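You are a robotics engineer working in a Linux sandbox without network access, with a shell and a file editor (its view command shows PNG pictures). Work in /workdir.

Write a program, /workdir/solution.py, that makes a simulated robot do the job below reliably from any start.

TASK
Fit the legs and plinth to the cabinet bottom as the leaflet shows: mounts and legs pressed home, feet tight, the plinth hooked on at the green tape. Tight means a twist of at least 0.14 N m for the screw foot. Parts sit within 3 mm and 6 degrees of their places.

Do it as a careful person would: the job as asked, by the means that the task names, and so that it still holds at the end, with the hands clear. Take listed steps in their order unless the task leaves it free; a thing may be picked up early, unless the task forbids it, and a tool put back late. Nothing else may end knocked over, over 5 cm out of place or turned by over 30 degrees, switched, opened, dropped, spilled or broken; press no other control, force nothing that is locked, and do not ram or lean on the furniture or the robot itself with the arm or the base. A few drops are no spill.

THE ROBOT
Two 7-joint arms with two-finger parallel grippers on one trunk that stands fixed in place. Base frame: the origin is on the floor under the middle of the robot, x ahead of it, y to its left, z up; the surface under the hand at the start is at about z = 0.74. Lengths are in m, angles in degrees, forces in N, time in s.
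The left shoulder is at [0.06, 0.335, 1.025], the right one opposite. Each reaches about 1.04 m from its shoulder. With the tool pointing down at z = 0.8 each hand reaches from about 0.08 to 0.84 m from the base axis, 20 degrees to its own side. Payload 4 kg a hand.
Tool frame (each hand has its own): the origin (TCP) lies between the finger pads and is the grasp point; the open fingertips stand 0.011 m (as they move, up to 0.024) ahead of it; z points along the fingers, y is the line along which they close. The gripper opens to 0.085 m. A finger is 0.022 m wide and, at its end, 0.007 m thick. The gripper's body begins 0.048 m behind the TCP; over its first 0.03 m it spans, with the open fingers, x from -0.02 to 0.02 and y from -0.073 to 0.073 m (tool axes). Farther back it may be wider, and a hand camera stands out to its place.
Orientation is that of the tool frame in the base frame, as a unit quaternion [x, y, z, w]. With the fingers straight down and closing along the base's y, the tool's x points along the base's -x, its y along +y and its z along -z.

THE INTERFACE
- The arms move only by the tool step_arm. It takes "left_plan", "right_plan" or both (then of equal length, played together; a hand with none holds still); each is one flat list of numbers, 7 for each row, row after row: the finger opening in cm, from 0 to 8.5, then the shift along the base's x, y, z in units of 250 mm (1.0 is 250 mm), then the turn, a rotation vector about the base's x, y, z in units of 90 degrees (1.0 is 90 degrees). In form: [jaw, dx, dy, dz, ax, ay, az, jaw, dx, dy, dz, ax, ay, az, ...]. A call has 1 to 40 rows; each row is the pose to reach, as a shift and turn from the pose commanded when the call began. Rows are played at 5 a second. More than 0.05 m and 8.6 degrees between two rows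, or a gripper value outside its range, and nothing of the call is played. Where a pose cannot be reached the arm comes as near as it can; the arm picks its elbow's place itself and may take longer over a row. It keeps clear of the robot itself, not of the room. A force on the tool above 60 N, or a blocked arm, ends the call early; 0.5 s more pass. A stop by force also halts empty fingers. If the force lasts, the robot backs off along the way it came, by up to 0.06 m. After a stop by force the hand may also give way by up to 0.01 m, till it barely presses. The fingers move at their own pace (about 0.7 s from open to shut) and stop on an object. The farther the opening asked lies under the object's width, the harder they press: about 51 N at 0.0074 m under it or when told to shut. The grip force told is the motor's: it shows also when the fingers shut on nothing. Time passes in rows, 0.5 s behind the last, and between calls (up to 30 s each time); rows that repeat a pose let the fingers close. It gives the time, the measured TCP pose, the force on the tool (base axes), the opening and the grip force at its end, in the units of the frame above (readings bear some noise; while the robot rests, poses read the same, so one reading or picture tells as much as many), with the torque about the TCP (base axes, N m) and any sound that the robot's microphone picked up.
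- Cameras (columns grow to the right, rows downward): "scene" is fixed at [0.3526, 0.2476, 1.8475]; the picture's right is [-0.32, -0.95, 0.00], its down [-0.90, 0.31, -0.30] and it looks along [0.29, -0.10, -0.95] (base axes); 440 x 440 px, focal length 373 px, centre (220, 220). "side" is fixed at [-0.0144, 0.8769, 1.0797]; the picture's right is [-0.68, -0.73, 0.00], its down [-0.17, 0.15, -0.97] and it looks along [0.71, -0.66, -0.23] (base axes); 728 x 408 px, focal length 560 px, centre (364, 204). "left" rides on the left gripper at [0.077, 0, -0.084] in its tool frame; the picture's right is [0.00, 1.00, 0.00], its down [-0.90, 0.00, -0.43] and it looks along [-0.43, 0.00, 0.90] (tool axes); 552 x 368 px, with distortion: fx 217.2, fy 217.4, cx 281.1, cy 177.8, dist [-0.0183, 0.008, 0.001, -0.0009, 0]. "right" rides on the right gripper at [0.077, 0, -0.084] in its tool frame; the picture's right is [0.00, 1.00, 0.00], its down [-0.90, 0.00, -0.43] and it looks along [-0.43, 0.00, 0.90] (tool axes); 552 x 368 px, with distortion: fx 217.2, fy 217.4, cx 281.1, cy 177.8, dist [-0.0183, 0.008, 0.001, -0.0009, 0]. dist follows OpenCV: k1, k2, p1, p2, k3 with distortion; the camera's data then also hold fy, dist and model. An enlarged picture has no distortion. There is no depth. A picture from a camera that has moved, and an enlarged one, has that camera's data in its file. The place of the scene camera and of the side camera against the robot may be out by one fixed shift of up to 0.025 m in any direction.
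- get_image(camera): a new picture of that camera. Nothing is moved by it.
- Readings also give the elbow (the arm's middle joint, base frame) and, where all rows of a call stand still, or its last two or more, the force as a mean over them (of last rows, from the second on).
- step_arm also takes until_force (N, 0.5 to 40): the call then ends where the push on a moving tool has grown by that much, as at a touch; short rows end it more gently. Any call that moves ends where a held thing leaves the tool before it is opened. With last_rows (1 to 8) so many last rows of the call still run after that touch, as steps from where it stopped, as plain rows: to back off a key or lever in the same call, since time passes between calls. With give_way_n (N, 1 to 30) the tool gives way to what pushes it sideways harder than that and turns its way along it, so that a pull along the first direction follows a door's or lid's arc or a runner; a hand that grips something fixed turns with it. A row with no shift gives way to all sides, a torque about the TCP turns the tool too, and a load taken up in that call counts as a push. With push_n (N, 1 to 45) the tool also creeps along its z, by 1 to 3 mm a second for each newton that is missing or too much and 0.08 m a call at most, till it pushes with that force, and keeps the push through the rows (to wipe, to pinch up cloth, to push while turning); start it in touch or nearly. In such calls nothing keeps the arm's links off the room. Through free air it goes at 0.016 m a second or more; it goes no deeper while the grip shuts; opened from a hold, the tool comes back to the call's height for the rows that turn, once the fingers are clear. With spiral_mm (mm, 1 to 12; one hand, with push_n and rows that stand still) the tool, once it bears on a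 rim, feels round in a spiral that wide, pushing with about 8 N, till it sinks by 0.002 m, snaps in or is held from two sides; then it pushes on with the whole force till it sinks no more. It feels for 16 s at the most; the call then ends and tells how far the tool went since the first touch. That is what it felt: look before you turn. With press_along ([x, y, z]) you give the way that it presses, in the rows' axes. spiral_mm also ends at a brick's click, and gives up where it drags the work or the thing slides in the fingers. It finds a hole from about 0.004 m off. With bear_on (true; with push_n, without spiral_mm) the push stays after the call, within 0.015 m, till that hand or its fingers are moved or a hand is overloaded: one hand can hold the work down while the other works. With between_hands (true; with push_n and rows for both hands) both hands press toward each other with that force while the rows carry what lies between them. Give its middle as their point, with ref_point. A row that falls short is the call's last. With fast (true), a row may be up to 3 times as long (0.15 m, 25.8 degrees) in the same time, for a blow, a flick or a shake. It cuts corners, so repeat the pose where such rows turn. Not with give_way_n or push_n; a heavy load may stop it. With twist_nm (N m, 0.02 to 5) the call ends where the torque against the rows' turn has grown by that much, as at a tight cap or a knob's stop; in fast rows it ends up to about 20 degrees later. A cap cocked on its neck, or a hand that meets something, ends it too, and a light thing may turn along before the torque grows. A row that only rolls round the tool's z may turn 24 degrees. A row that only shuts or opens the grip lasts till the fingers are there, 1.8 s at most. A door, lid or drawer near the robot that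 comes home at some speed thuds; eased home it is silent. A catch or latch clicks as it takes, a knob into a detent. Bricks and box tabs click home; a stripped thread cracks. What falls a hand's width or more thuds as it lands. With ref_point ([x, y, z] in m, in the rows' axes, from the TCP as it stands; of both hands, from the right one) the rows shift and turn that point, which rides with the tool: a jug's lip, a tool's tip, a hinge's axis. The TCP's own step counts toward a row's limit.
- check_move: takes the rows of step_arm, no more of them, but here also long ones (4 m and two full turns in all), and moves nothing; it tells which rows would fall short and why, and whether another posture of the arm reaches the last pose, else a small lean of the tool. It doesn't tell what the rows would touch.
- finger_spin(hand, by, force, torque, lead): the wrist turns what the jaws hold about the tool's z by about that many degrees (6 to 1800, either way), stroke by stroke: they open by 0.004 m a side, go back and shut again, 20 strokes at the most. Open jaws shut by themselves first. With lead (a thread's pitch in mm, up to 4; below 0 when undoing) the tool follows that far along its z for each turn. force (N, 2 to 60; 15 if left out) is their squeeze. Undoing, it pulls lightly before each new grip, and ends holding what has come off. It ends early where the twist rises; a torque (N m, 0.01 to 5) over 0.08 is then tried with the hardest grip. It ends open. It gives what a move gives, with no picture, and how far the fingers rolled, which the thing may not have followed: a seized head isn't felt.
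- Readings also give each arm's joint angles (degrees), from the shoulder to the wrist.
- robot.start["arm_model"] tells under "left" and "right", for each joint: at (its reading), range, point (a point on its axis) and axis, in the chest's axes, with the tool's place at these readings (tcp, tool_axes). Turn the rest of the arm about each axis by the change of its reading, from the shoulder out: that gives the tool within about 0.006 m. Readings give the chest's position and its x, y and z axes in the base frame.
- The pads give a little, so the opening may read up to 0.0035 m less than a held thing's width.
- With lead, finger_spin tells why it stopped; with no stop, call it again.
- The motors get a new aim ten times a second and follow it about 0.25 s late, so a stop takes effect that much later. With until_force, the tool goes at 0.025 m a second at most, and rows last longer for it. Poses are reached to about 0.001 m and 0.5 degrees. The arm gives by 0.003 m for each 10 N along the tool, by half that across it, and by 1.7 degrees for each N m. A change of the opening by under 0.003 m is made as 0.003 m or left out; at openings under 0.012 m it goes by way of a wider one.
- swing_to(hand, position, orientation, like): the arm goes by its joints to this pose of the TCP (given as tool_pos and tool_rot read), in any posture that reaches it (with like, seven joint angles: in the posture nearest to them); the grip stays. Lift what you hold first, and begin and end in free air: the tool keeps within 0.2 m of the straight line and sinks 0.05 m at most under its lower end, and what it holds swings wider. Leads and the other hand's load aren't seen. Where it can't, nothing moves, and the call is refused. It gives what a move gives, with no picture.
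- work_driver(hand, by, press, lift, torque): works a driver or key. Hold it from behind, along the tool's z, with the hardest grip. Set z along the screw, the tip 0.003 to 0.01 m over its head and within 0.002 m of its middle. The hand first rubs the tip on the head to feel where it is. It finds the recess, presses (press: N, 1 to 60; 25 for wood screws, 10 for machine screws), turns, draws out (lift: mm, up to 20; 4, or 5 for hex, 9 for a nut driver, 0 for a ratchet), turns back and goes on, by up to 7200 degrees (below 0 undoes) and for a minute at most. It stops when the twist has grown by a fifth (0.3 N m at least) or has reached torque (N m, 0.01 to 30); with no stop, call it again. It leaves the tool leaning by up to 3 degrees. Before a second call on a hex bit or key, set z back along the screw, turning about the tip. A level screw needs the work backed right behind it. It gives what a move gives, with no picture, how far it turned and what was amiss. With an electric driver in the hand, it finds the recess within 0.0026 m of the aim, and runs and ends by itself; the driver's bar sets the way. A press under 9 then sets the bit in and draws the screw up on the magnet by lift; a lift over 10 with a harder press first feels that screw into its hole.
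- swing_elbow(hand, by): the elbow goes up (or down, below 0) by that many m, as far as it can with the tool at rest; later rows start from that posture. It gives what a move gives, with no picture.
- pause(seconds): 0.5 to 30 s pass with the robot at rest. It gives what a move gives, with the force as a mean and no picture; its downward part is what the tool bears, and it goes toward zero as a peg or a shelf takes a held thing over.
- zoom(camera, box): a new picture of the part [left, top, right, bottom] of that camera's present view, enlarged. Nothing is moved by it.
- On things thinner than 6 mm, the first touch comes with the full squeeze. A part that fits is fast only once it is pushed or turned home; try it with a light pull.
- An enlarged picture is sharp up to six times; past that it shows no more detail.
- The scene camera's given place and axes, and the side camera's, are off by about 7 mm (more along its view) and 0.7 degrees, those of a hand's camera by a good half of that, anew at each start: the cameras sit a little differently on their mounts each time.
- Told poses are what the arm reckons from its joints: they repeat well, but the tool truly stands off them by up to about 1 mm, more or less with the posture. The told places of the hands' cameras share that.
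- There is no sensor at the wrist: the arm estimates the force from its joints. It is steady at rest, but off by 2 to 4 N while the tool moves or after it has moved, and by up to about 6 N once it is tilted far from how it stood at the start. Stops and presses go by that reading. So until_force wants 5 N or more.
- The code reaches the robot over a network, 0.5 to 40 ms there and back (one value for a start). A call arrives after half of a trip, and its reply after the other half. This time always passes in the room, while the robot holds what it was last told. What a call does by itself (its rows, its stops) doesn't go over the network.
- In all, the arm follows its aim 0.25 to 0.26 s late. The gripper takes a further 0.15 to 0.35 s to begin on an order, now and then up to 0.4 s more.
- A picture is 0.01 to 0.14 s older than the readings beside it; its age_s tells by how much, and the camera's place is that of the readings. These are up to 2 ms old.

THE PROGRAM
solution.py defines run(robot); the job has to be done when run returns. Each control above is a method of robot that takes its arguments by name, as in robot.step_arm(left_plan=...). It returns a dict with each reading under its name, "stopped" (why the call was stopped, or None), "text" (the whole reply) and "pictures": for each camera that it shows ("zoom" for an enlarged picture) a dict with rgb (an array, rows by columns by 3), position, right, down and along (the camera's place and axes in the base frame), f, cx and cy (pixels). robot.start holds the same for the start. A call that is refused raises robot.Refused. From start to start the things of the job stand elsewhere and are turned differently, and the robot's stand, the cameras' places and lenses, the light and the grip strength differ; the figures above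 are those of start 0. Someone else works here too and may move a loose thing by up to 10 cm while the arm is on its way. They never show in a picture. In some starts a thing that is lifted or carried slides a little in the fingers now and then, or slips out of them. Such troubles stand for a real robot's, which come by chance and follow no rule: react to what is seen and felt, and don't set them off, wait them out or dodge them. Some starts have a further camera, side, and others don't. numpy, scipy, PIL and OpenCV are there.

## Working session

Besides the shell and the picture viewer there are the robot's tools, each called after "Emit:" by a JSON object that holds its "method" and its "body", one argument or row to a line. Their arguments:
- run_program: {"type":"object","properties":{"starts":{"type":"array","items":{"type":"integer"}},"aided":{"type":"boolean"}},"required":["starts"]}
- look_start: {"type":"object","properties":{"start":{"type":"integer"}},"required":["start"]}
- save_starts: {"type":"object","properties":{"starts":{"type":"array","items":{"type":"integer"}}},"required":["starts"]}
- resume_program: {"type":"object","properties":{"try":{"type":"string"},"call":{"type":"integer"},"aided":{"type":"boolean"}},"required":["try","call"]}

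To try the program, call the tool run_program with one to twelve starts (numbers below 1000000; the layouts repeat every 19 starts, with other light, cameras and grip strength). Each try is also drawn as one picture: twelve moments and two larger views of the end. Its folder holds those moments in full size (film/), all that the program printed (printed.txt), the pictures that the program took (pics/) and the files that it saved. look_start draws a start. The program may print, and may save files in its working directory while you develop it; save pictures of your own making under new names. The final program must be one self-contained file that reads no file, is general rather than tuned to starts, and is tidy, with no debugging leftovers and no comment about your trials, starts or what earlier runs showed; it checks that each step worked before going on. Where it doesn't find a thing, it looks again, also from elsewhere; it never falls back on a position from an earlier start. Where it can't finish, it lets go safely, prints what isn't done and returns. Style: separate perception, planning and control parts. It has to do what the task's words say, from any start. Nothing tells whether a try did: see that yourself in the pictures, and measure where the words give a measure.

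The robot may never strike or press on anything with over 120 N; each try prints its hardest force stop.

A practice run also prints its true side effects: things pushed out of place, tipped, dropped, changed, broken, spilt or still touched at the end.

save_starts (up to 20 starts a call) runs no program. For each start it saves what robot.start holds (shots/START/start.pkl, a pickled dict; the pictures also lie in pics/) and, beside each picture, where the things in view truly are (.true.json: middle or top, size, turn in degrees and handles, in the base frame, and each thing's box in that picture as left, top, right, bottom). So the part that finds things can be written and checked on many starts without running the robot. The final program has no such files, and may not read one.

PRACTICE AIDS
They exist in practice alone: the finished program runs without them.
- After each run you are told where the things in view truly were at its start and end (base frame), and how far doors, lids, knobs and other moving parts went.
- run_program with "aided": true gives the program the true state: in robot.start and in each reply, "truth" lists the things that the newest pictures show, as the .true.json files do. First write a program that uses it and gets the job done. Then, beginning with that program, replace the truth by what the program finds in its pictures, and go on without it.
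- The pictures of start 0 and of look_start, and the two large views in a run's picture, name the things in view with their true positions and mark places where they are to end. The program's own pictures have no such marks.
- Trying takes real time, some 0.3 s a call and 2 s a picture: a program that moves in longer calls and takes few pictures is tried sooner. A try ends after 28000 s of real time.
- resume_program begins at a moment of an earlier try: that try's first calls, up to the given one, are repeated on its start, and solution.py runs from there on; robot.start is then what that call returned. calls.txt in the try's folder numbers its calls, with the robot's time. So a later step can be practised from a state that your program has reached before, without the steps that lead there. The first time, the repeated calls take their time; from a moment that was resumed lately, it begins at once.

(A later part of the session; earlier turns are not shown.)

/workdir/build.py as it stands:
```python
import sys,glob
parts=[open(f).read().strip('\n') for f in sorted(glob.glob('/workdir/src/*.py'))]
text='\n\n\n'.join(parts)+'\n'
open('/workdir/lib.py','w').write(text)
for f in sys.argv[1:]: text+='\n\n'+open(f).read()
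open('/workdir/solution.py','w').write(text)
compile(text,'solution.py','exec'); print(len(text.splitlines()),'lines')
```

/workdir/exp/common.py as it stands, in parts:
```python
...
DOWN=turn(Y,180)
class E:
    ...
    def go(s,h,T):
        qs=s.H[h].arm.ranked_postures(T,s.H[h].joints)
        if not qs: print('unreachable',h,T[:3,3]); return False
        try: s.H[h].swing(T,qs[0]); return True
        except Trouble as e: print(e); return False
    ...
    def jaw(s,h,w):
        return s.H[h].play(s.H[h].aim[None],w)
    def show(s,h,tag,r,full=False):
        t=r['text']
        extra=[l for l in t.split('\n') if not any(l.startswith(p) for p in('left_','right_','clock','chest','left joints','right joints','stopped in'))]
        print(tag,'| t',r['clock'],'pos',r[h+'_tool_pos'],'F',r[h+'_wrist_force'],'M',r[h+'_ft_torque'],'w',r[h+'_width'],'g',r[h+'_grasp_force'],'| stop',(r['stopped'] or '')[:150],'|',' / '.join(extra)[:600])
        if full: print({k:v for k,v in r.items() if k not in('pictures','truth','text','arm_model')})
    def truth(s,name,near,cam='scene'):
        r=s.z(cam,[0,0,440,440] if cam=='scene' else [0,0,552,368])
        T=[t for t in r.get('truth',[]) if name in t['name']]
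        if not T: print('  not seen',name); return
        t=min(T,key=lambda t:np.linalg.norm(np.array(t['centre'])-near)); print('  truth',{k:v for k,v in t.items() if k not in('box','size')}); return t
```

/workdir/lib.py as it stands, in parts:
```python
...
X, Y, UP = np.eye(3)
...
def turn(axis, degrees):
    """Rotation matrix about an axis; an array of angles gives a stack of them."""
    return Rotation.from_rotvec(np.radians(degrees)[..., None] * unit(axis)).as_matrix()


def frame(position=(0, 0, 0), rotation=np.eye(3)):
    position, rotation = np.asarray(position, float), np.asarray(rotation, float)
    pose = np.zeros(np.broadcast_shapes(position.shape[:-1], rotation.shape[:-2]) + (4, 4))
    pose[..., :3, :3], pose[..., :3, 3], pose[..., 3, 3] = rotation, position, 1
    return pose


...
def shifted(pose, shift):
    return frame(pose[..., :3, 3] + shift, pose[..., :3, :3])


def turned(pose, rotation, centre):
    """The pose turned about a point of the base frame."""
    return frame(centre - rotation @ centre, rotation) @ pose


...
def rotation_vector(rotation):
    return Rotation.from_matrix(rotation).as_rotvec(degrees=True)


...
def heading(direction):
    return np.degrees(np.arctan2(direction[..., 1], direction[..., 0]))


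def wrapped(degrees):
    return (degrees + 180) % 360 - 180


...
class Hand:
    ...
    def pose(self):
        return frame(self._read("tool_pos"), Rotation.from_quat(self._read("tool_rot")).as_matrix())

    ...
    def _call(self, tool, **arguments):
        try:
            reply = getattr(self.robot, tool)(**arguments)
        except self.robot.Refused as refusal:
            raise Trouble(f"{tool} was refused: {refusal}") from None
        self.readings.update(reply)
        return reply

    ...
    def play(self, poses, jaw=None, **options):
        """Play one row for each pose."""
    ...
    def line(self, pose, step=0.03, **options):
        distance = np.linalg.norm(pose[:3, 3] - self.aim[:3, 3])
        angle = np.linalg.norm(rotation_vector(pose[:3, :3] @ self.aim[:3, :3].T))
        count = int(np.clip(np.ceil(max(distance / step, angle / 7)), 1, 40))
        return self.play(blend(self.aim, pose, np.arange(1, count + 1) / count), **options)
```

Emit:
{"method": "resume_program", "body": {
  "try": "runs/007_start0",
  "call": 38,
  "aided": true
}}

```text
start 0: the program ran to its end; ended at 262 s after 40 calls; force stops 0; side effects: none; picture: runs/009_start0/film.png
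truly, at the start (base frame, m): cabinet bottom panel middle [0.64, 0.15, 0.749], turned -90.0 degrees; plinth clip middle [0.5, -0.183, 0.747], turned 33.0 degrees; plinth clip middle [0.61, -0.228, 0.747], turned 9.0 degrees; plinth board middle [0.695, -0.312, 0.808], turned -97.0 degrees; leg mount middle [0.51, 0.44, 0.764], turned -90.0 degrees; cabinet leg middle [0.509, 0.519, 0.8], turned -142.0 degrees; screw foot middle [0.449, 0.06, 0.756], turned 10.0 degrees; leg mount middle [0.596, 0.44, 0.764], turned -90.0 degrees; cabinet leg middle [0.571, 0.549, 0.756], turned -98.0 degrees; screw foot middle [0.615, -0.139, 0.756], turned -71.0 degrees; leg mount middle [0.682, 0.44, 0.764], turned -90.0 degrees; cabinet leg middle [0.652, 0.574, 0.756], turned 74.0 degrees; screw foot middle [0.714, -0.146, 0.756], turned 179.0 degrees; leg mount middle [0.823, 0.429, 0.76], turned -95.0 degrees; cabinet leg middle [0.807, 0.61, 0.756], turned 113.0 degrees; screw foot middle [0.835, -0.146, 0.756], turned -127.0 degrees
truly, at the end (base frame, m): cabinet bottom panel middle [0.645, 0.148, 0.749], turned -94.0 degrees; plinth clip middle [0.55, -0.011, 0.793], turned -87.0 degrees; plinth clip middle [0.61, -0.228, 0.747], turned 9.0 degrees; plinth board middle [0.695, -0.312, 0.808], turned -97.0 degrees; leg mount middle [0.51, 0.44, 0.764], turned -90.0 degrees; cabinet leg middle [0.55, -0.001, 0.823], turned -146.0 degrees; screw foot middle [0.449, 0.06, 0.756], turned 10.0 degrees; leg mount middle [0.55, -0.001, 0.766], turned -94.0 degrees; cabinet leg middle [0.571, 0.549, 0.756], turned -98.0 degrees; screw foot middle [0.55, -0.001, 0.88], turned -75.0 degrees; leg mount middle [0.682, 0.44, 0.764], turned -90.0 degrees; cabinet leg middle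 [0.652, 0.574, 0.756], turned 74.0 degrees; screw foot middle [0.714, -0.146, 0.756], turned 179.0 degrees; leg mount middle [0.823, 0.429, 0.76], turned -95.0 degrees; cabinet leg middle [0.807, 0.61, 0.756], turned 113.0 degrees; screw foot middle [0.835, -0.146, 0.756], turned -127.0 degrees
foot_top_z': [0.872, 0.905]}
spin | t 131.9 pos [0.5548, -0.005, 0.9062] F [-0.5, -0.9, 0.8] M [0.11, -0.11, 0.03] w 0.0688 g 0.0 | stop  | fingers rolled: 180.0 / strokes: 2
  truth {'name': 'screw foot', 'centre': [0.555, -0.005, 0.887], 'yaw': 109.0, 'tilt': 0, 'foot_top_z': [0.871, 0.904]}
spin | t 151.2 pos [0.5548, -0.0052, 0.9058] F [-2.4, -0.3, 0.6] M [0.13, -0.37, 0.03] w 0.0688 g 0.2 | stop  | fingers rolled: 180.0 / strokes: 3
  truth {'name': 'screw foot', 'centre': [0.555, -0.005, 0.886], 'yaw': -71.0, 'tilt': 0, 'foot_top_z': [0.869, 0.902]}
spin | t 170.4 pos [0.5541, -0.0052, 0.9046] F [-1.1, -0.9, -0.5] M [0.12, -0.18, 0.04] w 0.0688 g 0.1 | stop  | fingers rolled: 180.0 / strokes: 3
  truth {'name': 'screw foot', 'centre': [0.555, -0.005, 0.884], 'yaw': 108.0, 'tilt': 0, 'foot_top_z': [0.868, 0.901]}
spin | t 190.9 pos [0.5546, -0.0043, 0.9038] F [-0.8, 0.0, 0.9] M [-0.03, -0.08, 0.08] w 0.0688 g 0.1 | stop  | fingers rolled: 180.0 / strokes: 3
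  truth {'name': 'screw foot', 'centre': [0.555, -0.005, 0.883], 'yaw': -72.0, 'tilt': 0, 'foot_top_z': [0.866, 0.899]}
spin | t 211.6 pos [0.5542, -0.0045, 0.9036] F [-0.6, -0.4, -1.0] M [0.11, -0.04, 0.13] w 0.0691 g 0.1 | stop  | fingers rolled: 180.0 / strokes: 3
  truth {'name': 'screw foot', 'centre': [0.555, -0.005, 0.881], 'yaw': 108.0, 'tilt': 0, 'foot_top_z': [0.865, 0.898]}
spin | t 238.6 pos [0.5536, -0.0052, 0.9032] F [0.8, 0.3, -0.2] M [0.08, 0.17, -0.07] w 0.0688 g 0.0 | stop the twist at the wrist rose to the torque asked for | fingers rolled: 153.0 / strokes: 4 / stopped: the twist at the wrist rose to the torque asked for
  truth {'name': 'screw foot', 'centre': [0.555, -0.005, 0.88], 'yaw': -67.0, 'tilt': 0, 'foot_top_z': [0.863, 0.896]}
spin | t 250.7 pos [0.5543, -0.0038, 0.9036] F [-1.6, -0.2, -0.1] M [0.01, -0.18, 0.13] w 0.0691 g 0.1 | stop the twist at the wrist rose to the torque asked for | fingers rolled: 2.0 / strokes: 2 / stopped: the twist at the wrist rose to the torque asked for
  truth {'name': 'screw foot', 'centre': [0.553, -0.003, 0.88], 'yaw': -71.0, 'tilt': 0, 'foot_top_z': [0.863, 0.896]}
spin | t 262.4 pos [0.5547, -0.0024, 0.9049] F [-1.0, 1.3, 0.2] M [-0.17, -0.13, 0.02] w 0.0688 g 0.1 | stop the twist at the wrist rose to the torque asked for | fingers rolled: 2.0 / strokes: 2 / stopped: the twist at the wrist rose to the torque asked for
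  truth {'name': 'screw foot', 'centre': [0.55, -0.001, 0.88], 'yaw': -75.0, 'tilt': 0, 'foot_top_z': [0.863, 0.896]}
```

```bash
cd /workdir; cat runs/009_start0/printed.txt | cut -c1-400
```

```text
down | t 83.4 pos [0.4914, -0.1882, 0.7653] F [-1.5, 0.8, 0.2] M [-0.12, -0.16, 0.08] w 0.0605 g 0.0 | stop  | 
grip | t 84.8 pos [0.4914, -0.1884, 0.7652] F [-1.0, 0.5, 0.0] M [-0.05, -0.07, 0.07] w 0.04 g 45.8 | stop  | 
  truth {'name': 'plinth clip', 'centre': [0.556, -0.015, 0.895], 'yaw': -90.0, 'tilt': 0, 'foot_top_z': [0.888, 0.902]}
slide | t 101.4 pos [0.555, -0.0046, 0.8871] F [-0.6, -0.5, 0.3] M [0.19, 0.05, 0.1] w 0.04 g 45.5 | stop stopped in row 10 (right hand): the force on the tool changed by as much as was asked; the commanded pose now lies on the row's line, as far along as  | 
  truth {'name': 'plinth clip', 'centre': [0.555, -0.014, 0.869], 'yaw': -90.0, 'tilt': 0, 'foot_top_z': [0.862, 0.876]}
open | t 103.3 pos [0.5551, -0.0047, 0.8882] F [-0.6, -0.4, 0.9] M [0.15, 0.02, 0.09] w 0.0605 g 0.1 | stop  | 
pause | t 104.8 pos [0.5551, -0.0047, 0.8881] F [-0.5, -0.3, 1.1] M [0.15, 0.02, 0.08] w 0.0605 g 0.0 | stop  | 
  truth {'name': 'plinth clip', 'centre': [0.556, -0.015, 0.793], 'yaw': -83.0, 'tilt': 0, 'foot_top_z': [0.786, 0.8]}
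grip | t 115.9 pos [0.6147, -0.1389, 0.7752] F [-0.8, 0.3, 0.6] M [0.12, -0.08, 0.1] w 0.0557 g 44.3 | stop  | 
  truth {'name': 'screw foot', 'centre': [0.555, -0.004, 0.904], 'yaw': -71.0, 'tilt': 0, 'foot_top_z': [0.888, 0.921]}
touch | t 122.8 pos [0.5545, -0.0055, 0.9074] F [-0.8, 1.6, 1.0] M [-0.31, -0.07, 0.1] w 0.0557 g 44.1 | stop stopped in row 12 (right hand): the force on the tool changed by as much as was asked; the commanded pose now lies on the row's line, as far along as  | 
  truth {'name': 'screw foot', 'centre': [0.555, -0.005, 0.889], 'yaw': -71.0, 'tilt': 0, 'foot_top_z': [0.872, 0.905]}
spin | t 131.9 pos [0.5548, -0.005, 0.9062] F [-0.5, -0.9, 0.8] M [0.11, -0.11, 0.03] w 0.0688 g 0.0 | stop  | fingers rolled: 180.0 / strokes: 2
  truth {'name': 'screw foot', 'centre': [0.555, -0.005, 0.887], 'yaw': 109.0, 'tilt': 0, 'foot_top_z': [0.871, 0.904]}
spin | t 151.2 pos [0.5548, -0.0052, 0.9058] F [-2.4, -0.3, 0.6] M [0.13, -0.37, 0.03] w 0.0688 g 0.2 | stop  | fingers rolled: 180.0 / strokes: 3
  truth {'name': 'screw foot', 'centre': [0.555, -0.005, 0.886], 'yaw': -71.0, 'tilt': 0, 'foot_top_z': [0.869, 0.902]}
spin | t 170.4 pos [0.5541, -0.0052, 0.9046] F [-1.1, -0.9, -0.5] M [0.12, -0.18, 0.04] w 0.0688 g 0.1 | stop  | fingers rolled: 180.0 / strokes: 3
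  truth {'name': 'screw foot', 'centre': [0.555, -0.005, 0.884], 'yaw': 108.0, 'tilt': 0, 'foot_top_z': [0.868, 0.901]}
spin | t 190.9 pos [0.5546, -0.0043, 0.9038] F [-0.8, 0.0, 0.9] M [-0.03, -0.08, 0.08] w 0.0688 g 0.1 | stop  | fingers rolled: 180.0 / strokes: 3
  truth {'name': 'screw foot', 'centre': [0.555, -0.005, 0.883], 'yaw': -72.0, 'tilt': 0, 'foot_top_z': [0.866, 0.899]}
spin | t 211.6 pos [0.5542, -0.0045, 0.9036] F [-0.6, -0.4, -1.0] M [0.11, -0.04, 0.13] w 0.0691 g 0.1 | stop  | fingers rolled: 180.0 / strokes: 3
  truth {'name': 'screw foot', 'centre': [0.555, -0.005, 0.881], 'yaw': 108.0, 'tilt': 0, 'foot_top_z': [0.865, 0.898]}
spin | t 238.6 pos [0.5536, -0.0052, 0.9032] F [0.8, 0.3, -0.2] M [0.08, 0.17, -0.07] w 0.0688 g 0.0 | stop the twist at the wrist rose to the torque asked for | fingers rolled: 153.0 / strokes: 4 / stopped: the twist at the wrist rose to the torque asked for
  truth {'name': 'screw foot', 'centre': [0.555, -0.005, 0.88], 'yaw': -67.0, 'tilt': 0, 'foot_top_z': [0.863, 0.896]}
spin | t 250.7 pos [0.5543, -0.0038, 0.9036] F [-1.6, -0.2, -0.1] M [0.01, -0.18, 0.13] w 0.0691 g 0.1 | stop the twist at the wrist rose to the torque asked for | fingers rolled: 2.0 / strokes: 2 / stopped: the twist at the wrist rose to the torque asked for
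  truth {'name': 'screw foot', 'centre': [0.553, -0.003, 0.88], 'yaw': -71.0, 'tilt': 0, 'foot_top_z': [0.863, 0.896]}
spin | t 262.4 pos [0.5547, -0.0024, 0.9049] F [-1.0, 1.3, 0.2] M [-0.17, -0.13, 0.02] w 0.0688 g 0.1 | stop the twist at the wrist rose to the torque asked for | fingers rolled: 2.0 / strokes: 2 / stopped: the twist at the wrist rose to the torque asked for
  truth {'name': 'screw foot', 'centre': [0.55, -0.001, 0.88], 'yaw': -75.0, 'tilt': 0, 'foot_top_z': [0.863, 0.896]}
```

```bash
cd /workdir; tail -24 runs/009_start0/calls.txt | head -10
cat > exp/e3.py <<'EOF'
def run(robot):
    e=E(robot); L=e.H['left']; R=e.H['right']
    e.jaw('right',0.075)
    R.line(shifted(R.aim,[0,0,0.06]))
    c=np.array([0.555,-0.005,0.899]); az=heading(c-R.arm.shoulder)
    def T(a,z):
        Rm=turn(UP,a)@turn(Y,-25)@turn(UP,180)@DOWN
        return frame([c[0],c[1],z]-0.008*Rm[:,2],Rm)
    e.go('right',T(az+45,0.96)); z=0.899
    R.line(T(az+45,z))
    for i in range(14):
        e.show('right','grip',e.jaw('right',0.045))
        r=R.play(np.array([T(az+45-a,z-a/360*0.003) for a in np.arange(1,13)*7.5]),twist_nm=0.35); e.show('right','turn',r)
        a=wrapped(heading(R.pose[:3,2])-az); print('   at',a)
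        z-=(45-a)/360*0.003
        r=R._call('pause',seconds=0.5); e.show('right','pause',r)
        e.show('right','open',e.jaw('right',0.07))
        e.truth('foot',c,'right')
        R.play(np.array([T(az+b,z) for b in np.linspace(a,45,13)[1:]]))
    e.truth('panel',c,'right')
EOF
python3 build.py exp/common.py exp/e3.py
```

```text
55 114.6 s step_arm
56 115.9 s step_arm
57 117.6 s step_arm
58 119.2 s step_arm
59 119.9 s step_arm
60 119.9 s zoom
61 122.8 s step_arm
62 122.9 s zoom
63 131.9 s finger_spin
64 131.9 s zoom
680 lines
```

Emit:
{"method": "resume_program", "body": {
  "try": "runs/009_start0",
  "call": 62,
  "aided": true
}}

```text
start 0: the program ran to its end; ended at 265 s after 89 calls; force stops 0; side effects: none; picture: runs/010_start0/film.png
truly, at the start (base frame, m): cabinet bottom panel middle [0.64, 0.15, 0.749], turned -90.0 degrees; plinth clip middle [0.5, -0.183, 0.747], turned 33.0 degrees; plinth clip middle [0.61, -0.228, 0.747], turned 9.0 degrees; plinth board middle [0.695, -0.312, 0.808], turned -97.0 degrees; leg mount middle [0.51, 0.44, 0.764], turned -90.0 degrees; cabinet leg middle [0.509, 0.519, 0.8], turned -142.0 degrees; screw foot middle [0.449, 0.06, 0.756], turned 10.0 degrees; leg mount middle [0.596, 0.44, 0.764], turned -90.0 degrees; cabinet leg middle [0.571, 0.549, 0.756], turned -98.0 degrees; screw foot middle [0.615, -0.139, 0.756], turned -71.0 degrees; leg mount middle [0.682, 0.44, 0.764], turned -90.0 degrees; cabinet leg middle [0.652, 0.574, 0.756], turned 74.0 degrees; screw foot middle [0.714, -0.146, 0.756], turned 179.0 degrees; leg mount middle [0.823, 0.429, 0.76], turned -95.0 degrees; cabinet leg middle [0.807, 0.61, 0.756], turned 113.0 degrees; screw foot middle [0.835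, -0.146, 0.756], turned -127.0 degrees
truly, at the end (base frame, m): cabinet bottom panel middle [0.648, 0.148, 0.749], turned -93.0 degrees; plinth clip middle [0.554, -0.012, 0.793], turned -86.0 degrees; plinth clip middle [0.61, -0.228, 0.747], turned 9.0 degrees; plinth board middle [0.695, -0.312, 0.808], turned -97.0 degrees; leg mount middle [0.51, 0.44, 0.764], turned -90.0 degrees; cabinet leg middle [0.554, -0.002, 0.823], turned -145.0 degrees; screw foot middle [0.449, 0.06, 0.756], turned 10.0 degrees; leg mount middle [0.554, -0.002, 0.766], turned -93.0 degrees; cabinet leg middle [0.571, 0.549, 0.756], turned -98.0 degrees; screw foot middle [0.554, -0.002, 0.88], turned -71.0 degrees; leg mount middle [0.682, 0.44, 0.764], turned -90.0 degrees; cabinet leg middle [0.652, 0.574, 0.756], turned 74.0 degrees; screw foot middle [0.714, -0.146, 0.756], turned 179.0 degrees; leg mount middle [0.823, 0.429, 0.76], turned -95.0 degrees; cabinet leg middle [0.807, 0.61, 0.756], turned 113.0 degrees; screw foot middle [0.835, -0.146, 0.756], turned -127.0 degrees
0.02] w 0.0552 g 40.7 | stop  | 
open | t 236.4 pos [0.5518, -0.0044, 0.8978] F [-0.2, -0.1, 1.1] M [0.2, 0.05, 0.03] w 0.0707 g 0.1 | stop  | 
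  truth {'name': 'screw foot', 'centre': [0.555, -0.005, 0.881], 'yaw': 18.0, 'tilt': 0, 'foot_top_z': [0.864, 0.897]}
grip | t 240.5 pos [0.5543, -0.0088, 0.8978] F [-0.8, 0.0, -0.2] M [-0.06, 0.03, -0.07] w 0.0552 g 45.6 | stop  | 
turn | t 244.8 pos [0.5514, -0.0051, 0.8968] F [-0.8, -0.4, 1.0] M [0.19, 0.01, -0.15] w 0.0552 g 45.4 | stop stopped in row 12 (right hand): the torque grew by the amount asked; the commanded pose is now the measured one | 
   at -38.4484954855302
pause | t 245.8 pos [0.5514, -0.0052, 0.8968] F [-0.6, -0.3, 0.9] M [0.19, 0.02, -0.19] w 0.0552 g 45.7 | stop  | 
open | t 246.9 pos [0.5513, -0.0053, 0.8967] F [-0.6, -0.3, 1.3] M [0.1, 0.06, 0.02] w 0.0707 g 0.1 | stop  | 
  truth {'name': 'screw foot', 'centre': [0.555, -0.005, 0.88], 'yaw': -66.0, 'tilt': 0, 'foot_top_z': [0.863, 0.896]}
grip | t 251.4 pos [0.5541, -0.0091, 0.898] F [0.9, 0.2, 0.8] M [0.0, 0.24, -0.07] w 0.0552 g 44.5 | stop  | 
turn | t 252.4 pos [0.5521, -0.0067, 0.8978] F [-1.6, 2.4, 1.1] M [0.22, 0.07, -0.02] w 0.0552 g 45.2 | stop stopped in row 3 (right hand): the torque grew by the amount asked; the commanded pose is now the measured one | 
   at 39.0647639181945
pause | t 253.4 pos [0.5522, -0.0067, 0.8978] F [-1.7, 2.2, 1.2] M [0.18, 0.06, -0.01] w 0.0552 g 44.8 | stop  | 
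open | t 254.6 pos [0.5526, -0.0079, 0.8973] F [-0.1, 0.3, 0.3] M [0.12, 0.12, 0.05] w 0.0704 g 0.0 | stop  | 
  truth {'name': 'screw foot', 'centre': [0.553, -0.002, 0.88], 'yaw': -71.0, 'tilt': 0, 'foot_top_z': [0.863, 0.896]}
grip | t 258.9 pos [0.5527, -0.0093, 0.8973] F [-2.7, 1.1, 1.7] M [-0.09, 0.11, 0.1] w 0.0552 g 41.2 | stop  | 
turn | t 259.8 pos [0.5518, -0.0087, 0.8972] F [-0.7, 2.2, 0.6] M [0.12, 0.21, -0.1] w 0.0552 g 40.1 | stop stopped in row 3 (right hand): the torque grew by the amount asked; the commanded pose is now the measured one | 
   at 40.808420938729
pause | t 260.9 pos [0.5518, -0.0088, 0.8972] F [-1.4, 2.4, 0.6] M [0.12, 0.16, -0.1] w 0.0547 g 50.0 | stop  | 
open | t 262.2 pos [0.5524, -0.0091, 0.8973] F [-0.1, 0.4, 0.4] M [0.01, 0.13, -0.04] w 0.0704 g 0.1 | stop  | 
  truth {'name': 'screw foot', 'centre': [0.554, -0.002, 0.88], 'yaw': -71.0, 'tilt': 0, 'foot_top_z': [0.863, 0.896]}
  truth {'name': 'cabinet bottom panel', 'centre': [0.648, 0.148, 0.749], 'yaw': -93.0, 'tilt': 0, 'foot_top_z': [0.74, 0.758]}
```

```bash
cd /workdir; grep -v '^open' runs/010_start0/printed.txt | cut -c1-220
```

```text
grip | t 131.7 pos [0.554, -0.0082, 0.9064] F [-0.1, 0.1, 0.9] M [0.05, 0.0, 0.16] w 0.0552 g 44.1 | stop  | 
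turn | t 134.7 pos [0.5515, -0.0045, 0.9053] F [-1.5, -2.1, 1.5] M [-0.17, 0.22, 0.03] w 0.0552 g 43.4 | stop  | 
   at -45.47576319701756
pause | t 135.7 pos [0.5515, -0.0043, 0.9053] F [-1.5, -2.9, 1.7] M [-0.21, 0.18, 0.06] w 0.0552 g 43.6 | stop  | 
  truth {'name': 'screw foot', 'centre': [0.555, -0.005, 0.888], 'yaw': -161.0, 'tilt': 0, 'foot_top_z': [0.872, 0.905]}
grip | t 141.3 pos [0.554, -0.0084, 0.9059] F [-0.3, 0.6, 0.3] M [-0.03, 0.14, 0.08] w 0.0552 g 40.8 | stop  | 
turn | t 144.2 pos [0.5513, -0.0041, 0.9051] F [-2.8, -1.5, 0.9] M [0.21, -0.2, 0.07] w 0.0552 g 41.4 | stop  | 
   at -45.38756240238206
pause | t 145.3 pos [0.5513, -0.004, 0.9051] F [-3.2, -2.5, 0.9] M [0.18, -0.23, 0.05] w 0.0552 g 40.9 | stop  | 
  truth {'name': 'screw foot', 'centre': [0.555, -0.005, 0.887], 'yaw': 108.0, 'tilt': 0, 'foot_top_z': [0.871, 0.904]}
grip | t 151.1 pos [0.5543, -0.0085, 0.9045] F [-1.0, -0.3, 0.4] M [0.06, 0.14, 0.09] w 0.0552 g 45.9 | stop  | 
turn | t 154.0 pos [0.5514, -0.0043, 0.9037] F [-0.9, -1.3, 2.3] M [0.01, 0.17, -0.03] w 0.0552 g 45.6 | stop  | 
   at -45.29912775082414
pause | t 155.1 pos [0.5514, -0.0045, 0.9037] F [-0.6, -0.8, 2.3] M [0.01, 0.17, -0.06] w 0.0552 g 45.6 | stop  | 
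  truth {'name': 'screw foot', 'centre': [0.555, -0.005, 0.887], 'yaw': 18.0, 'tilt': 0, 'foot_top_z': [0.87, 0.903]}
grip | t 160.5 pos [0.5542, -0.0083, 0.9045] F [-0.6, -0.5, 1.5] M [0.03, 0.28, 0.16] w 0.0552 g 41.1 | stop  | 
turn | t 163.4 pos [0.5511, -0.0044, 0.9039] F [-0.9, -0.4, 1.4] M [0.02, -0.06, 0.16] w 0.0552 g 41.0 | stop  | 
   at -45.44098532911687
pause | t 164.5 pos [0.5512, -0.0044, 0.9039] F [-0.8, -0.2, 1.2] M [0.06, -0.08, 0.14] w 0.0552 g 41.4 | stop  | 
  truth {'name': 'screw foot', 'centre': [0.555, -0.005, 0.886], 'yaw': -72.0, 'tilt': 0, 'foot_top_z': [0.869, 0.902]}
grip | t 170.8 pos [0.5544, -0.0075, 0.9027] F [-0.7, 0.7, 0.0] M [-0.01, 0.18, 0.17] w 0.0552 g 45.5 | stop  | 
turn | t 173.7 pos [0.5524, -0.0044, 0.9018] F [-1.8, -2.9, 0.8] M [-0.17, 0.04, 0.06] w 0.0552 g 45.7 | stop  | 
   at -45.35912861204227
pause | t 174.8 pos [0.5525, -0.0044, 0.9018] F [-1.6, -2.9, 0.8] M [-0.18, 0.07, 0.07] w 0.0552 g 45.4 | stop  | 
  truth {'name': 'screw foot', 'centre': [0.555, -0.005, 0.885], 'yaw': -162.0, 'tilt': 0, 'foot_top_z': [0.869, 0.902]}
grip | t 181.2 pos [0.5541, -0.0083, 0.9026] F [-1.3, -0.1, 0.1] M [-0.01, 0.0, 0.05] w 0.0552 g 41.1 | stop  | 
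turn | t 184.2 pos [0.5513, -0.0046, 0.9018] F [-0.3, -0.6, 2.8] M [-0.13, 0.24, 0.1] w 0.0552 g 40.9 | stop  | 
   at -45.47576319701756
pause | t 185.2 pos [0.5512, -0.0047, 0.9018] F [-0.3, -0.7, 3.1] M [-0.17, 0.23, 0.08] w 0.0552 g 41.1 | stop  | 
  truth {'name': 'screw foot', 'centre': [0.555, -0.005, 0.884], 'yaw': 108.0, 'tilt': 0, 'foot_top_z': [0.868, 0.901]}
grip | t 191.0 pos [0.5541, -0.009, 0.9015] F [-0.1, 0.0, 1.5] M [-0.03, 0.14, 0.08] w 0.0552 g 45.3 | stop  | 
turn | t 194.0 pos [0.5513, -0.0046, 0.9005] F [-1.2, -0.8, 2.3] M [0.27, 0.26, 0.1] w 0.0552 g 45.3 | stop  | 
   at -45.592538573521495
pause | t 195.0 pos [0.5512, -0.0046, 0.9005] F [-0.7, -0.8, 2.6] M [0.27, 0.27, 0.07] w 0.0552 g 45.6 | stop  | 
  truth {'name': 'screw foot', 'centre': [0.555, -0.005, 0.884], 'yaw': 18.0, 'tilt': 0, 'foot_top_z': [0.867, 0.9]}
grip | t 200.4 pos [0.5542, -0.0087, 0.9011] F [0.3, 0.1, 1.1] M [-0.01, 0.06, -0.02] w 0.0557 g 41.5 | stop  | 
turn | t 203.8 pos [0.5514, -0.0043, 0.9003] F [-3.6, 0.0, 3.0] M [-0.02, 0.09, -0.09] w 0.0557 g 41.3 | stop  | 
   at -45.47077645057783
pause | t 204.8 pos [0.5513, -0.0045, 0.9003] F [-1.9, -0.1, 2.2] M [-0.03, 0.08, -0.09] w 0.0557 g 40.9 | stop  | 
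  truth {'name': 'screw foot', 'centre': [0.555, -0.005, 0.883], 'yaw': -72.0, 'tilt': 0, 'foot_top_z': [0.866, 0.899]}
grip | t 210.8 pos [0.5539, -0.009, 0.8998] F [0.1, -0.4, 0.2] M [0.12, 0.09, 0.03] w 0.0552 g 45.2 | stop  | 
turn | t 214.2 pos [0.5511, -0.0045, 0.8992] F [0.1, -1.3, 0.7] M [0.28, 0.1, 0.17] w 0.0552 g 45.7 | stop  | 
   at -44.890407303101256
pause | t 215.2 pos [0.5511, -0.0045, 0.8992] F [0.1, -1.4, 1.0] M [0.28, 0.09, 0.14] w 0.0552 g 45.3 | stop  | 
  truth {'name': 'screw foot', 'centre': [0.555, -0.005, 0.882], 'yaw': -162.0, 'tilt': 0, 'foot_top_z': [0.866, 0.899]}
grip | t 220.8 pos [0.5544, -0.0093, 0.8989] F [0.9, 0.4, 0.7] M [-0.06, 0.23, 0.1] w 0.0552 g 45.7 | stop  | 
turn | t 224.2 pos [0.5516, -0.0045, 0.898] F [-4.1, -1.3, 1.4] M [-0.01, 0.12, 0.1] w 0.0552 g 45.3 | stop  | 
   at -45.794604921430164
pause | t 225.2 pos [0.5516, -0.0045, 0.898] F [-3.7, -1.3, 1.3] M [0.01, 0.13, 0.11] w 0.0552 g 45.6 | stop  | 
  truth {'name': 'screw foot', 'centre': [0.555, -0.005, 0.881], 'yaw': 108.0, 'tilt': 0, 'foot_top_z': [0.865, 0.898]}
grip | t 230.9 pos [0.5545, -0.0086, 0.8984] F [0.4, 0.4, 0.7] M [-0.06, 0.21, 0.15] w 0.0552 g 41.0 | stop  | 
turn | t 233.8 pos [0.5519, -0.0044, 0.8978] F [-0.6, -0.6, 1.0] M [0.27, 0.07, 0.05] w 0.0552 g 41.1 | stop  | 
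   at -45.21241783818954
pause | t 234.8 pos [0.5518, -0.0045, 0.8978] F [-0.1, -0.5, 1.1] M [0.24, 0.07, 0.02] w 0.0552 g 40.7 | stop  | 
  truth {'name': 'screw foot', 'centre': [0.555, -0.005, 0.881], 'yaw': 18.0, 'tilt': 0, 'foot_top_z': [0.864, 0.897]}
grip | t 240.5 pos [0.5543, -0.0088, 0.8978] F [-0.8, 0.0, -0.2] M [-0.06, 0.03, -0.07] w 0.0552 g 45.6 | stop  | 
turn | t 244.8 pos [0.5514, -0.0051, 0.8968] F [-0.8, -0.4, 1.0] M [0.19, 0.01, -0.15] w 0.0552 g 45.4 | stop stopped in row 12 (right hand): the torque grew by the amount asked; the commanded pose is now the measured on
   at -38.4484954855302
pause | t 245.8 pos [0.5514, -0.0052, 0.8968] F [-0.6, -0.3, 0.9] M [0.19, 0.02, -0.19] w 0.0552 g 45.7 | stop  | 
  truth {'name': 'screw foot', 'centre': [0.555, -0.005, 0.88], 'yaw': -66.0, 'tilt': 0, 'foot_top_z': [0.863, 0.896]}
grip | t 251.4 pos [0.5541, -0.0091, 0.898] F [0.9, 0.2, 0.8] M [0.0, 0.24, -0.07] w 0.0552 g 44.5 | stop  | 
turn | t 252.4 pos [0.5521, -0.0067, 0.8978] F [-1.6, 2.4, 1.1] M [0.22, 0.07, -0.02] w 0.0552 g 45.2 | stop stopped in row 3 (right hand): the torque grew by the amount asked; the commanded pose is now the measured one 
   at 39.0647639181945
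pause | t 253.4 pos [0.5522, -0.0067, 0.8978] F [-1.7, 2.2, 1.2] M [0.18, 0.06, -0.01] w 0.0552 g 44.8 | stop  | 
  truth {'name': 'screw foot', 'centre': [0.553, -0.002, 0.88], 'yaw': -71.0, 'tilt': 0, 'foot_top_z': [0.863, 0.896]}
grip | t 258.9 pos [0.5527, -0.0093, 0.8973] F [-2.7, 1.1, 1.7] M [-0.09, 0.11, 0.1] w 0.0552 g 41.2 | stop  | 
turn | t 259.8 pos [0.5518, -0.0087, 0.8972] F [-0.7, 2.2, 0.6] M [0.12, 0.21, -0.1] w 0.0552 g 40.1 | stop stopped in row 3 (right hand): the torque grew by the amount asked; the commanded pose is now the measured one |
   at 40.808420938729
pause | t 260.9 pos [0.5518, -0.0088, 0.8972] F [-1.4, 2.4, 0.6] M [0.12, 0.16, -0.1] w 0.0547 g 50.0 | stop  | 
  truth {'name': 'screw foot', 'centre': [0.554, -0.002, 0.88], 'yaw': -71.0, 'tilt': 0, 'foot_top_z': [0.863, 0.896]}
  truth {'name': 'cabinet bottom panel', 'centre': [0.648, 0.148, 0.749], 'yaw': -93.0, 'tilt': 0, 'foot_top_z': [0.74, 0.758]}
```

```bash
cd /workdir; grep -n '240.5' runs/010_start0/calls.txt
cat > exp/e4.py <<'EOF'
def run(robot):
    e=E(robot); L=e.H['left']; R=e.H['right']
    e.go('left',frame([0.64,0.25,0.93],turn(UP,180)@turn(Y,20)@DOWN)); e.jaw('left',0.0)
    L.line(shifted(L.aim,[0,0,-0.14])); L.line(shifted(L.aim,[0,0,-0.03]),step=0.003,until_force=6)
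    e.show('left','bear',L.play(np.repeat(L.aim[None],8,0),push_n=35,bear_on=True,press_along=[0,0,-1]))
    c=np.array([0.555,-0.005,0.899])
    T0=R.pose
    def T(a): return shifted(turned(T0,turn(UP,-a),c),[0,0,-min(a,90)/360*0.003])
    r=R.play(np.array([T(a) for a in np.arange(1,11)*6]))
    for a in list(range(62,100,2))+list(range(100,130,3)):
        r=R.play(np.array([T(a)]*3))
        print(a,np.round(rotation_vector(R.pose[:3,:3]@T0[:3,:3].T)[2],1),r['right_ft_torque'],r['right_wrist_force'],r['stopped'],'heard' in r['text'] and r['text'][r['text'].index('heard'):][:40])
        if a%10==0: e.truth('foot',c,'right')
    e.truth('foot',c,'right');e.truth('panel',c,'right')
EOF
python3 build.py exp/common.py exp/e4.py
```

```text
133:133 240.5 s step_arm
674 lines
```

Emit:
{"method": "resume_program", "body": {
  "try": "runs/010_start0",
  "call": 133,
  "aided": true
}}

```text
start 0: the program ran to its end; ended at 289 s after 41 calls; force stops 0; side effects: legs panel is still touched; legs foot2 is still touched; picture: runs/011_start0/film.png
truly, at the start (base frame, m): cabinet bottom panel middle [0.64, 0.15, 0.749], turned -90.0 degrees; plinth clip middle [0.5, -0.183, 0.747], turned 33.0 degrees; plinth clip middle [0.61, -0.228, 0.747], turned 9.0 degrees; plinth board middle [0.695, -0.312, 0.808], turned -97.0 degrees; leg mount middle [0.51, 0.44, 0.764], turned -90.0 degrees; cabinet leg middle [0.509, 0.519, 0.8], turned -142.0 degrees; screw foot middle [0.449, 0.06, 0.756], turned 10.0 degrees; leg mount middle [0.596, 0.44, 0.764], turned -90.0 degrees; cabinet leg middle [0.571, 0.549, 0.756], turned -98.0 degrees; screw foot middle [0.615, -0.139, 0.756], turned -71.0 degrees; leg mount middle [0.682, 0.44, 0.764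], turned -90.0 degrees; cabinet leg middle [0.652, 0.574, 0.756], turned 74.0 degrees; screw foot middle [0.714, -0.146, 0.756], turned 179.0 degrees; leg mount middle [0.823, 0.429, 0.76], turned -95.0 degrees; cabinet leg middle [0.807, 0.61, 0.756], turned 113.0 degrees; screw foot middle [0.835, -0.146, 0.756], turned -127.0 degrees
truly, at the end (base frame, m): cabinet bottom panel middle [0.64, 0.15, 0.749], turned -90.0 degrees; plinth clip middle [0.557, -0.015, 0.793], turned -83.0 degrees; plinth clip middle [0.61, -0.228, 0.747], turned 9.0 degrees; plinth board middle [0.695, -0.312, 0.808], turned -97.0 degrees; leg mount middle [0.51, 0.44, 0.764], turned -90.0 degrees; cabinet leg middle [0.555, -0.005, 0.823], turned -142.0 degrees; screw foot middle [0.449, 0.06, 0.756], turned 10.0 degrees; leg mount middle [0.555, -0.005, 0.766], turned -90.0 degrees; cabinet leg middle [0.571, 0.549, 0.756], turned -98.0 degrees; screw foot middle [0.555, -0.005, 0.88], turned -52.0 degrees; leg mount middle [0.682, 0.44, 0.764], turned -90.0 degrees; cabinet leg middle [0.652, 0.574, 0.756], turned 74.0 degrees; screw foot middle [0.714, -0.146, 0.756], turned 179.0 degrees; leg mount middle [0.823, 0.429, 0.76], turned -95.0 degrees; cabinet leg middle [0.807, 0.61, 0.756], turned 113.0 degrees; screw foot middle [0.835, -0.146, 0.756], turned -127.0 degrees
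r | t 251.1 pos [0.6399, 0.2499, 0.7839] F [-12.6, 1.9, 34.7] M [0.19, 0.59, 0.04] w 0.0 g 40.9 | stop  | 
62 -61.9 [0.04, 0.12, 0.01] [2.2, -1.3, 1.7] None False
64 -64.0 [0.11, 0.28, -0.01] [1.5, -2.5, 1.4] None False
66 -65.8 [0.13, 0.23, 0.04] [1.7, -2.0, 1.9] None False
68 -68.2 [0.04, 0.27, -0.03] [-0.1, -1.5, 0.7] None False
70 -70.0 [0.01, 0.08, -0.09] [0.6, -1.2, 1.5] None False
  truth {'name': 'screw foot', 'centre': [0.555, -0.005, 0.88], 'yaw': -24.0, 'tilt': 0, 'foot_top_z': [0.864, 0.897]}
72 -71.9 [0.19, 0.1, 0.03] [-0.7, -1.6, 1.5] None False
74 -74.2 [0.0, 0.11, 0.08] [-0.1, -2.1, 1.7] None False
76 -76.0 [-0.02, 0.14, 0.01] [-0.7, -1.6, 0.3] None False
78 -78.2 [-0.09, 0.07, 0.11] [-0.6, -2.5, 1.6] None False
80 -80.1 [-0.04, -0.07, 0.02] [-1.4, -2.9, 1.2] None False
  truth {'name': 'screw foot', 'centre': [0.555, -0.005, 0.88], 'yaw': -32.0, 'tilt': 0, 'foot_top_z': [0.863, 0.897]}
82 -81.9 [-0.06, -0.21, 0.03] [-1.0, -2.1, 0.6] None False
84 -84.0 [-0.02, 0.0, 0.06] [-0.5, -2.7, 1.1] None False
86 -86.0 [-0.06, 0.02, 0.0] [-1.2, -2.6, 1.3] None False
88 -87.9 [0.02, 0.15, -0.12] [-0.5, -1.3, 0.5] None False
90 -90.0 [0.1, -0.05, -0.03] [-1.6, -2.9, 0.9] None False
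  truth {'name': 'screw foot', 'centre': [0.556, -0.005, 0.88], 'yaw': -41.0, 'tilt': 0, 'foot_top_z': [0.863, 0.897]}
92 -92.1 [0.16, 0.15, 0.02] [-0.4, -2.1, 0.4] None False
94 -94.1 [0.12, 0.27, 0.0] [-0.8, -2.2, 3.4] None False
96 -95.8 [-0.03, 0.08, 0.01] [0.6, 0.2, 3.2] None False
98 -97.9 [0.1, -0.07, 0.06] [-1.3, -0.3, 3.2] None False
100 -99.9 [0.11, 0.04, 0.07] [-0.7, -1.8, 4.7] None False
  truth {'name': 'screw foot', 'centre': [0.555, -0.005, 0.88], 'yaw': -48.0, 'tilt': 0, 'foot_top_z': [0.863, 0.897]}
103 -102.9 [0.07, -0.15, 0.14] [-2.1, -1.6, 0.7] None False
106 -106.0 [0.01, -0.08, 0.08] [-0.5, -2.1, 2.5] None False
109 -108.9 [-0.08, -0.07, 0.07] [-1.4, 1.1, -0.5] None False
112 -111.7 [0.09, -0.21, 0.19] [-2.4, 0.9, 0.8] None False
115 -115.1 [0.0, 0.1, -0.02] [0.8, 0.0, 2.2] None False
118 -117.9 [0.12, 0.09, 0.02] [-0.3, 0.5, 1.2] None False
121 -120.9 [0.14, 0.22, 0.03] [-0.3, 2.0, 2.5] None False
124 -124.0 [0.38, 0.04, 0.15] [-1.0, 0.9, 2.3] None False
127 -126.8 [0.38, 0.03, 0.07] [-0.4, 0.7, 1.2] None False
  truth {'name': 'screw foot', 'centre': [0.555, -0.005, 0.88], 'yaw': -52.0, 'tilt': 0, 'foot_top_z': [0.863, 0.897]}
  truth {'name': 'cabinet bottom panel', 'centre': [0.64, 0.15, 0.749], 'yaw': -90.0, 'tilt': 0, 'foot_top_z': [0.74, 0.758]}
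```

```bash
cd /workdir; cat runs/011_start0/printed.txt | cut -c1-200
```

```text
bear | t 251.1 pos [0.6399, 0.2499, 0.7839] F [-12.6, 1.9, 34.7] M [0.19, 0.59, 0.04] w 0.0 g 40.9 | stop  | 
62 -61.9 [0.04, 0.12, 0.01] [2.2, -1.3, 1.7] None False
64 -64.0 [0.11, 0.28, -0.01] [1.5, -2.5, 1.4] None False
66 -65.8 [0.13, 0.23, 0.04] [1.7, -2.0, 1.9] None False
68 -68.2 [0.04, 0.27, -0.03] [-0.1, -1.5, 0.7] None False
70 -70.0 [0.01, 0.08, -0.09] [0.6, -1.2, 1.5] None False
  truth {'name': 'screw foot', 'centre': [0.555, -0.005, 0.88], 'yaw': -24.0, 'tilt': 0, 'foot_top_z': [0.864, 0.897]}
72 -71.9 [0.19, 0.1, 0.03] [-0.7, -1.6, 1.5] None False
74 -74.2 [0.0, 0.11, 0.08] [-0.1, -2.1, 1.7] None False
76 -76.0 [-0.02, 0.14, 0.01] [-0.7, -1.6, 0.3] None False
78 -78.2 [-0.09, 0.07, 0.11] [-0.6, -2.5, 1.6] None False
80 -80.1 [-0.04, -0.07, 0.02] [-1.4, -2.9, 1.2] None False
  truth {'name': 'screw foot', 'centre': [0.555, -0.005, 0.88], 'yaw': -32.0, 'tilt': 0, 'foot_top_z': [0.863, 0.897]}
82 -81.9 [-0.06, -0.21, 0.03] [-1.0, -2.1, 0.6] None False
84 -84.0 [-0.02, 0.0, 0.06] [-0.5, -2.7, 1.1] None False
86 -86.0 [-0.06, 0.02, 0.0] [-1.2, -2.6, 1.3] None False
88 -87.9 [0.02, 0.15, -0.12] [-0.5, -1.3, 0.5] None False
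90 -90.0 [0.1, -0.05, -0.03] [-1.6, -2.9, 0.9] None False
  truth {'name': 'screw foot', 'centre': [0.556, -0.005, 0.88], 'yaw': -41.0, 'tilt': 0, 'foot_top_z': [0.863, 0.897]}
92 -92.1 [0.16, 0.15, 0.02] [-0.4, -2.1, 0.4] None False
94 -94.1 [0.12, 0.27, 0.0] [-0.8, -2.2, 3.4] None False
96 -95.8 [-0.03, 0.08, 0.01] [0.6, 0.2, 3.2] None False
98 -97.9 [0.1, -0.07, 0.06] [-1.3, -0.3, 3.2] None False
100 -99.9 [0.11, 0.04, 0.07] [-0.7, -1.8, 4.7] None False
  truth {'name': 'screw foot', 'centre': [0.555, -0.005, 0.88], 'yaw': -48.0, 'tilt': 0, 'foot_top_z': [0.863, 0.897]}
103 -102.9 [0.07, -0.15, 0.14] [-2.1, -1.6, 0.7] None False
106 -106.0 [0.01, -0.08, 0.08] [-0.5, -2.1, 2.5] None False
109 -108.9 [-0.08, -0.07, 0.07] [-1.4, 1.1, -0.5] None False
112 -111.7 [0.09, -0.21, 0.19] [-2.4, 0.9, 0.8] None False
115 -115.1 [0.0, 0.1, -0.02] [0.8, 0.0, 2.2] None False
118 -117.9 [0.12, 0.09, 0.02] [-0.3, 0.5, 1.2] None False
121 -120.9 [0.14, 0.22, 0.03] [-0.3, 2.0, 2.5] None False
124 -124.0 [0.38, 0.04, 0.15] [-1.0, 0.9, 2.3] None False
127 -126.8 [0.38, 0.03, 0.07] [-0.4, 0.7, 1.2] None False
  truth {'name': 'screw foot', 'centre': [0.555, -0.005, 0.88], 'yaw': -52.0, 'tilt': 0, 'foot_top_z': [0.863, 0.897]}
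  truth {'name': 'cabinet bottom panel', 'centre': [0.64, 0.15, 0.749], 'yaw': -90.0, 'tilt': 0, 'foot_top_z': [0.74, 0.758]}
```

```bash
cd /workdir; sed -i "s/    T0=R.pose/    T0=R.pose; R.jaw=0.045/; s/list(range(62,100,2))+list(range(100,130,3))/list(range(62,100,2))+list(range(100,121,3))/" exp/e4.py; python3 build.py exp/common.py exp/e4.py
```

```text
674 lines
```

Emit:
{"method": "resume_program", "body": {
  "try": "runs/010_start0",
  "call": 133,
  "aided": true
}}

```text
start 0: the program ran to its end; ended at 284 s after 38 calls; force stops 0; side effects: legs panel is still touched; legs foot2 is still touched; picture: runs/012_start0/film.png
truly, at the start (base frame, m): cabinet bottom panel middle [0.64, 0.15, 0.749], turned -90.0 degrees; plinth clip middle [0.5, -0.183, 0.747], turned 33.0 degrees; plinth clip middle [0.61, -0.228, 0.747], turned 9.0 degrees; plinth board middle [0.695, -0.312, 0.808], turned -97.0 degrees; leg mount middle [0.51, 0.44, 0.764], turned -90.0 degrees; cabinet leg middle [0.509, 0.519, 0.8], turned -142.0 degrees; screw foot middle [0.449, 0.06, 0.756], turned 10.0 degrees; leg mount middle [0.596, 0.44, 0.764], turned -90.0 degrees; cabinet leg middle [0.571, 0.549, 0.756], turned -98.0 degrees; screw foot middle [0.615, -0.139, 0.756], turned -71.0 degrees; leg mount middle [0.682, 0.44, 0.764], turned -90.0 degrees; cabinet leg middle [0.652, 0.574, 0.756], turned 74.0 degrees; screw foot middle [0.714, -0.146, 0.756], turned 179.0 degrees; leg mount middle [0.823, 0.429, 0.76], turned -95.0 degrees; cabinet leg middle [0.807, 0.61, 0.756], turned 113.0 degrees; screw foot middle [0.835, -0.146, 0.756], turned -127.0 degrees
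truly, at the end (base frame, m): cabinet bottom panel middle [0.641, 0.15, 0.749], turned -91.0 degrees; plinth clip middle [0.555, -0.014, 0.793], turned -83.0 degrees; plinth clip middle [0.61, -0.228, 0.747], turned 9.0 degrees; plinth board middle [0.695, -0.312, 0.808], turned -97.0 degrees; leg mount middle [0.51, 0.44, 0.764], turned -90.0 degrees; cabinet leg middle [0.554, -0.004, 0.823], turned -143.0 degrees; screw foot middle [0.449, 0.06, 0.756], turned 10.0 degrees; leg mount middle [0.554, -0.004, 0.766], turned -91.0 degrees; cabinet leg middle [0.571, 0.549, 0.756], turned -98.0 degrees; screw foot middle [0.554, -0.004, 0.88], turned -72.0 degrees; leg mount middle [0.682, 0.44, 0.764], turned -90.0 degrees; cabinet leg middle [0.652, 0.574, 0.756], turned 74.0 degrees; screw foot middle [0.714, -0.146, 0.756], turned 179.0 degrees; leg mount middle [0.823, 0.429, 0.76], turned -95.0 degrees; cabinet leg middle [0.807, 0.61, 0.756], turned 113.0 degrees; screw foot middle [0.835, -0.146, 0.756], turned -127.0 degrees
bear | t 250.9 pos [0.64, 0.2499, 0.7839] F [-14.0, 1.9, 35.4] M [0.08, 0.51, 0.01] w 0.0 g 40.6 | stop  | 
62 -61.8 [0.11, 0.14, 0.08] [3.6, -0.6, 0.3] None False
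64 -64.0 [-0.01, 0.2, 0.08] [3.7, -0.5, 1.5] None False
66 -66.1 [0.12, 0.2, 0.03] [3.3, -1.4, 1.3] None False
68 -67.7 [0.15, 0.27, 0.06] [3.2, -1.1, 1.7] None False
70 -69.8 [0.29, 0.1, 0.18] [1.7, -1.8, 1.7] None False
  truth {'name': 'screw foot', 'centre': [0.555, -0.005, 0.88], 'yaw': -52.0, 'tilt': 0, 'foot_top_z': [0.863, 0.897]}
72 -71.6 [0.25, 0.11, 0.13] [2.5, -1.8, 1.7] None False
74 -73.9 [0.22, 0.29, 0.18] [4.0, -1.5, 0.7] None False
76 -75.7 [0.15, 0.07, 0.23] [2.9, -2.0, 0.3] None False
78 -77.8 [0.28, 0.09, 0.2] [3.4, -1.3, 1.2] None False
80 -79.6 [0.06, 0.13, 0.29] [2.5, -0.7, 1.8] None False
  truth {'name': 'screw foot', 'centre': [0.555, -0.005, 0.88], 'yaw': -61.0, 'tilt': 0, 'foot_top_z': [0.863, 0.897]}
82 -81.4 [0.06, 0.01, 0.3] [1.7, -1.7, 1.9] None False
84 -83.5 [-0.02, -0.12, 0.26] [2.2, -1.4, 0.4] None False
86 -85.5 [0.15, 0.03, 0.35] [3.3, -1.9, 0.0] None False
88 -87.5 [0.29, -0.01, 0.33] [2.1, -1.5, 1.0] None False
90 -89.5 [0.24, 0.0, 0.21] [2.4, -0.5, 1.3] None False
  truth {'name': 'screw foot', 'centre': [0.555, -0.005, 0.88], 'yaw': -71.0, 'tilt': 0, 'foot_top_z': [0.863, 0.896]}
92 -90.3 [0.19, -0.07, 0.94] [1.6, -2.5, 0.9] None False
94 -91.9 [0.14, 0.14, 1.08] [2.1, -1.9, 2.0] None False
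96 -93.3 [0.11, 0.3, 1.34] [1.5, -2.0, 2.9] None False
98 -94.8 [0.08, 0.17, 1.66] [0.0, -2.7, 2.6] None False
100 -96.4 [0.17, 0.04, 1.93] [-0.8, -3.0, 2.9] None False
  truth {'name': 'screw foot', 'centre': [0.555, -0.005, 0.88], 'yaw': -72.0, 'tilt': 0, 'foot_top_z': [0.863, 0.896]}
103 -99.3 [0.31, 0.11, 2.12] [-1.2, -3.6, 1.8] None False
106 -103.4 [0.33, -0.04, 1.76] [-3.0, 0.2, 1.4] None False
109 -106.2 [0.09, -0.19, 1.72] [-2.6, 1.8, 0.3] None False
112 -109.4 [0.04, -0.05, 1.55] [-0.4, 2.7, 2.1] None False
115 -113.4 [0.29, -0.23, 1.2] [-1.7, 2.9, 2.0] None False
118 -115.9 [0.09, 0.06, 1.32] [-0.8, 2.6, 1.3] None False
  truth {'name': 'screw foot', 'centre': [0.554, -0.004, 0.88], 'yaw': -72.0, 'tilt': 0, 'foot_top_z': [0.863, 0.896]}
  truth {'name': 'cabinet bottom panel', 'centre': [0.641, 0.15, 0.749], 'yaw': -91.0, 'tilt': 0, 'foot_top_z': [0.74, 0.758]}
```

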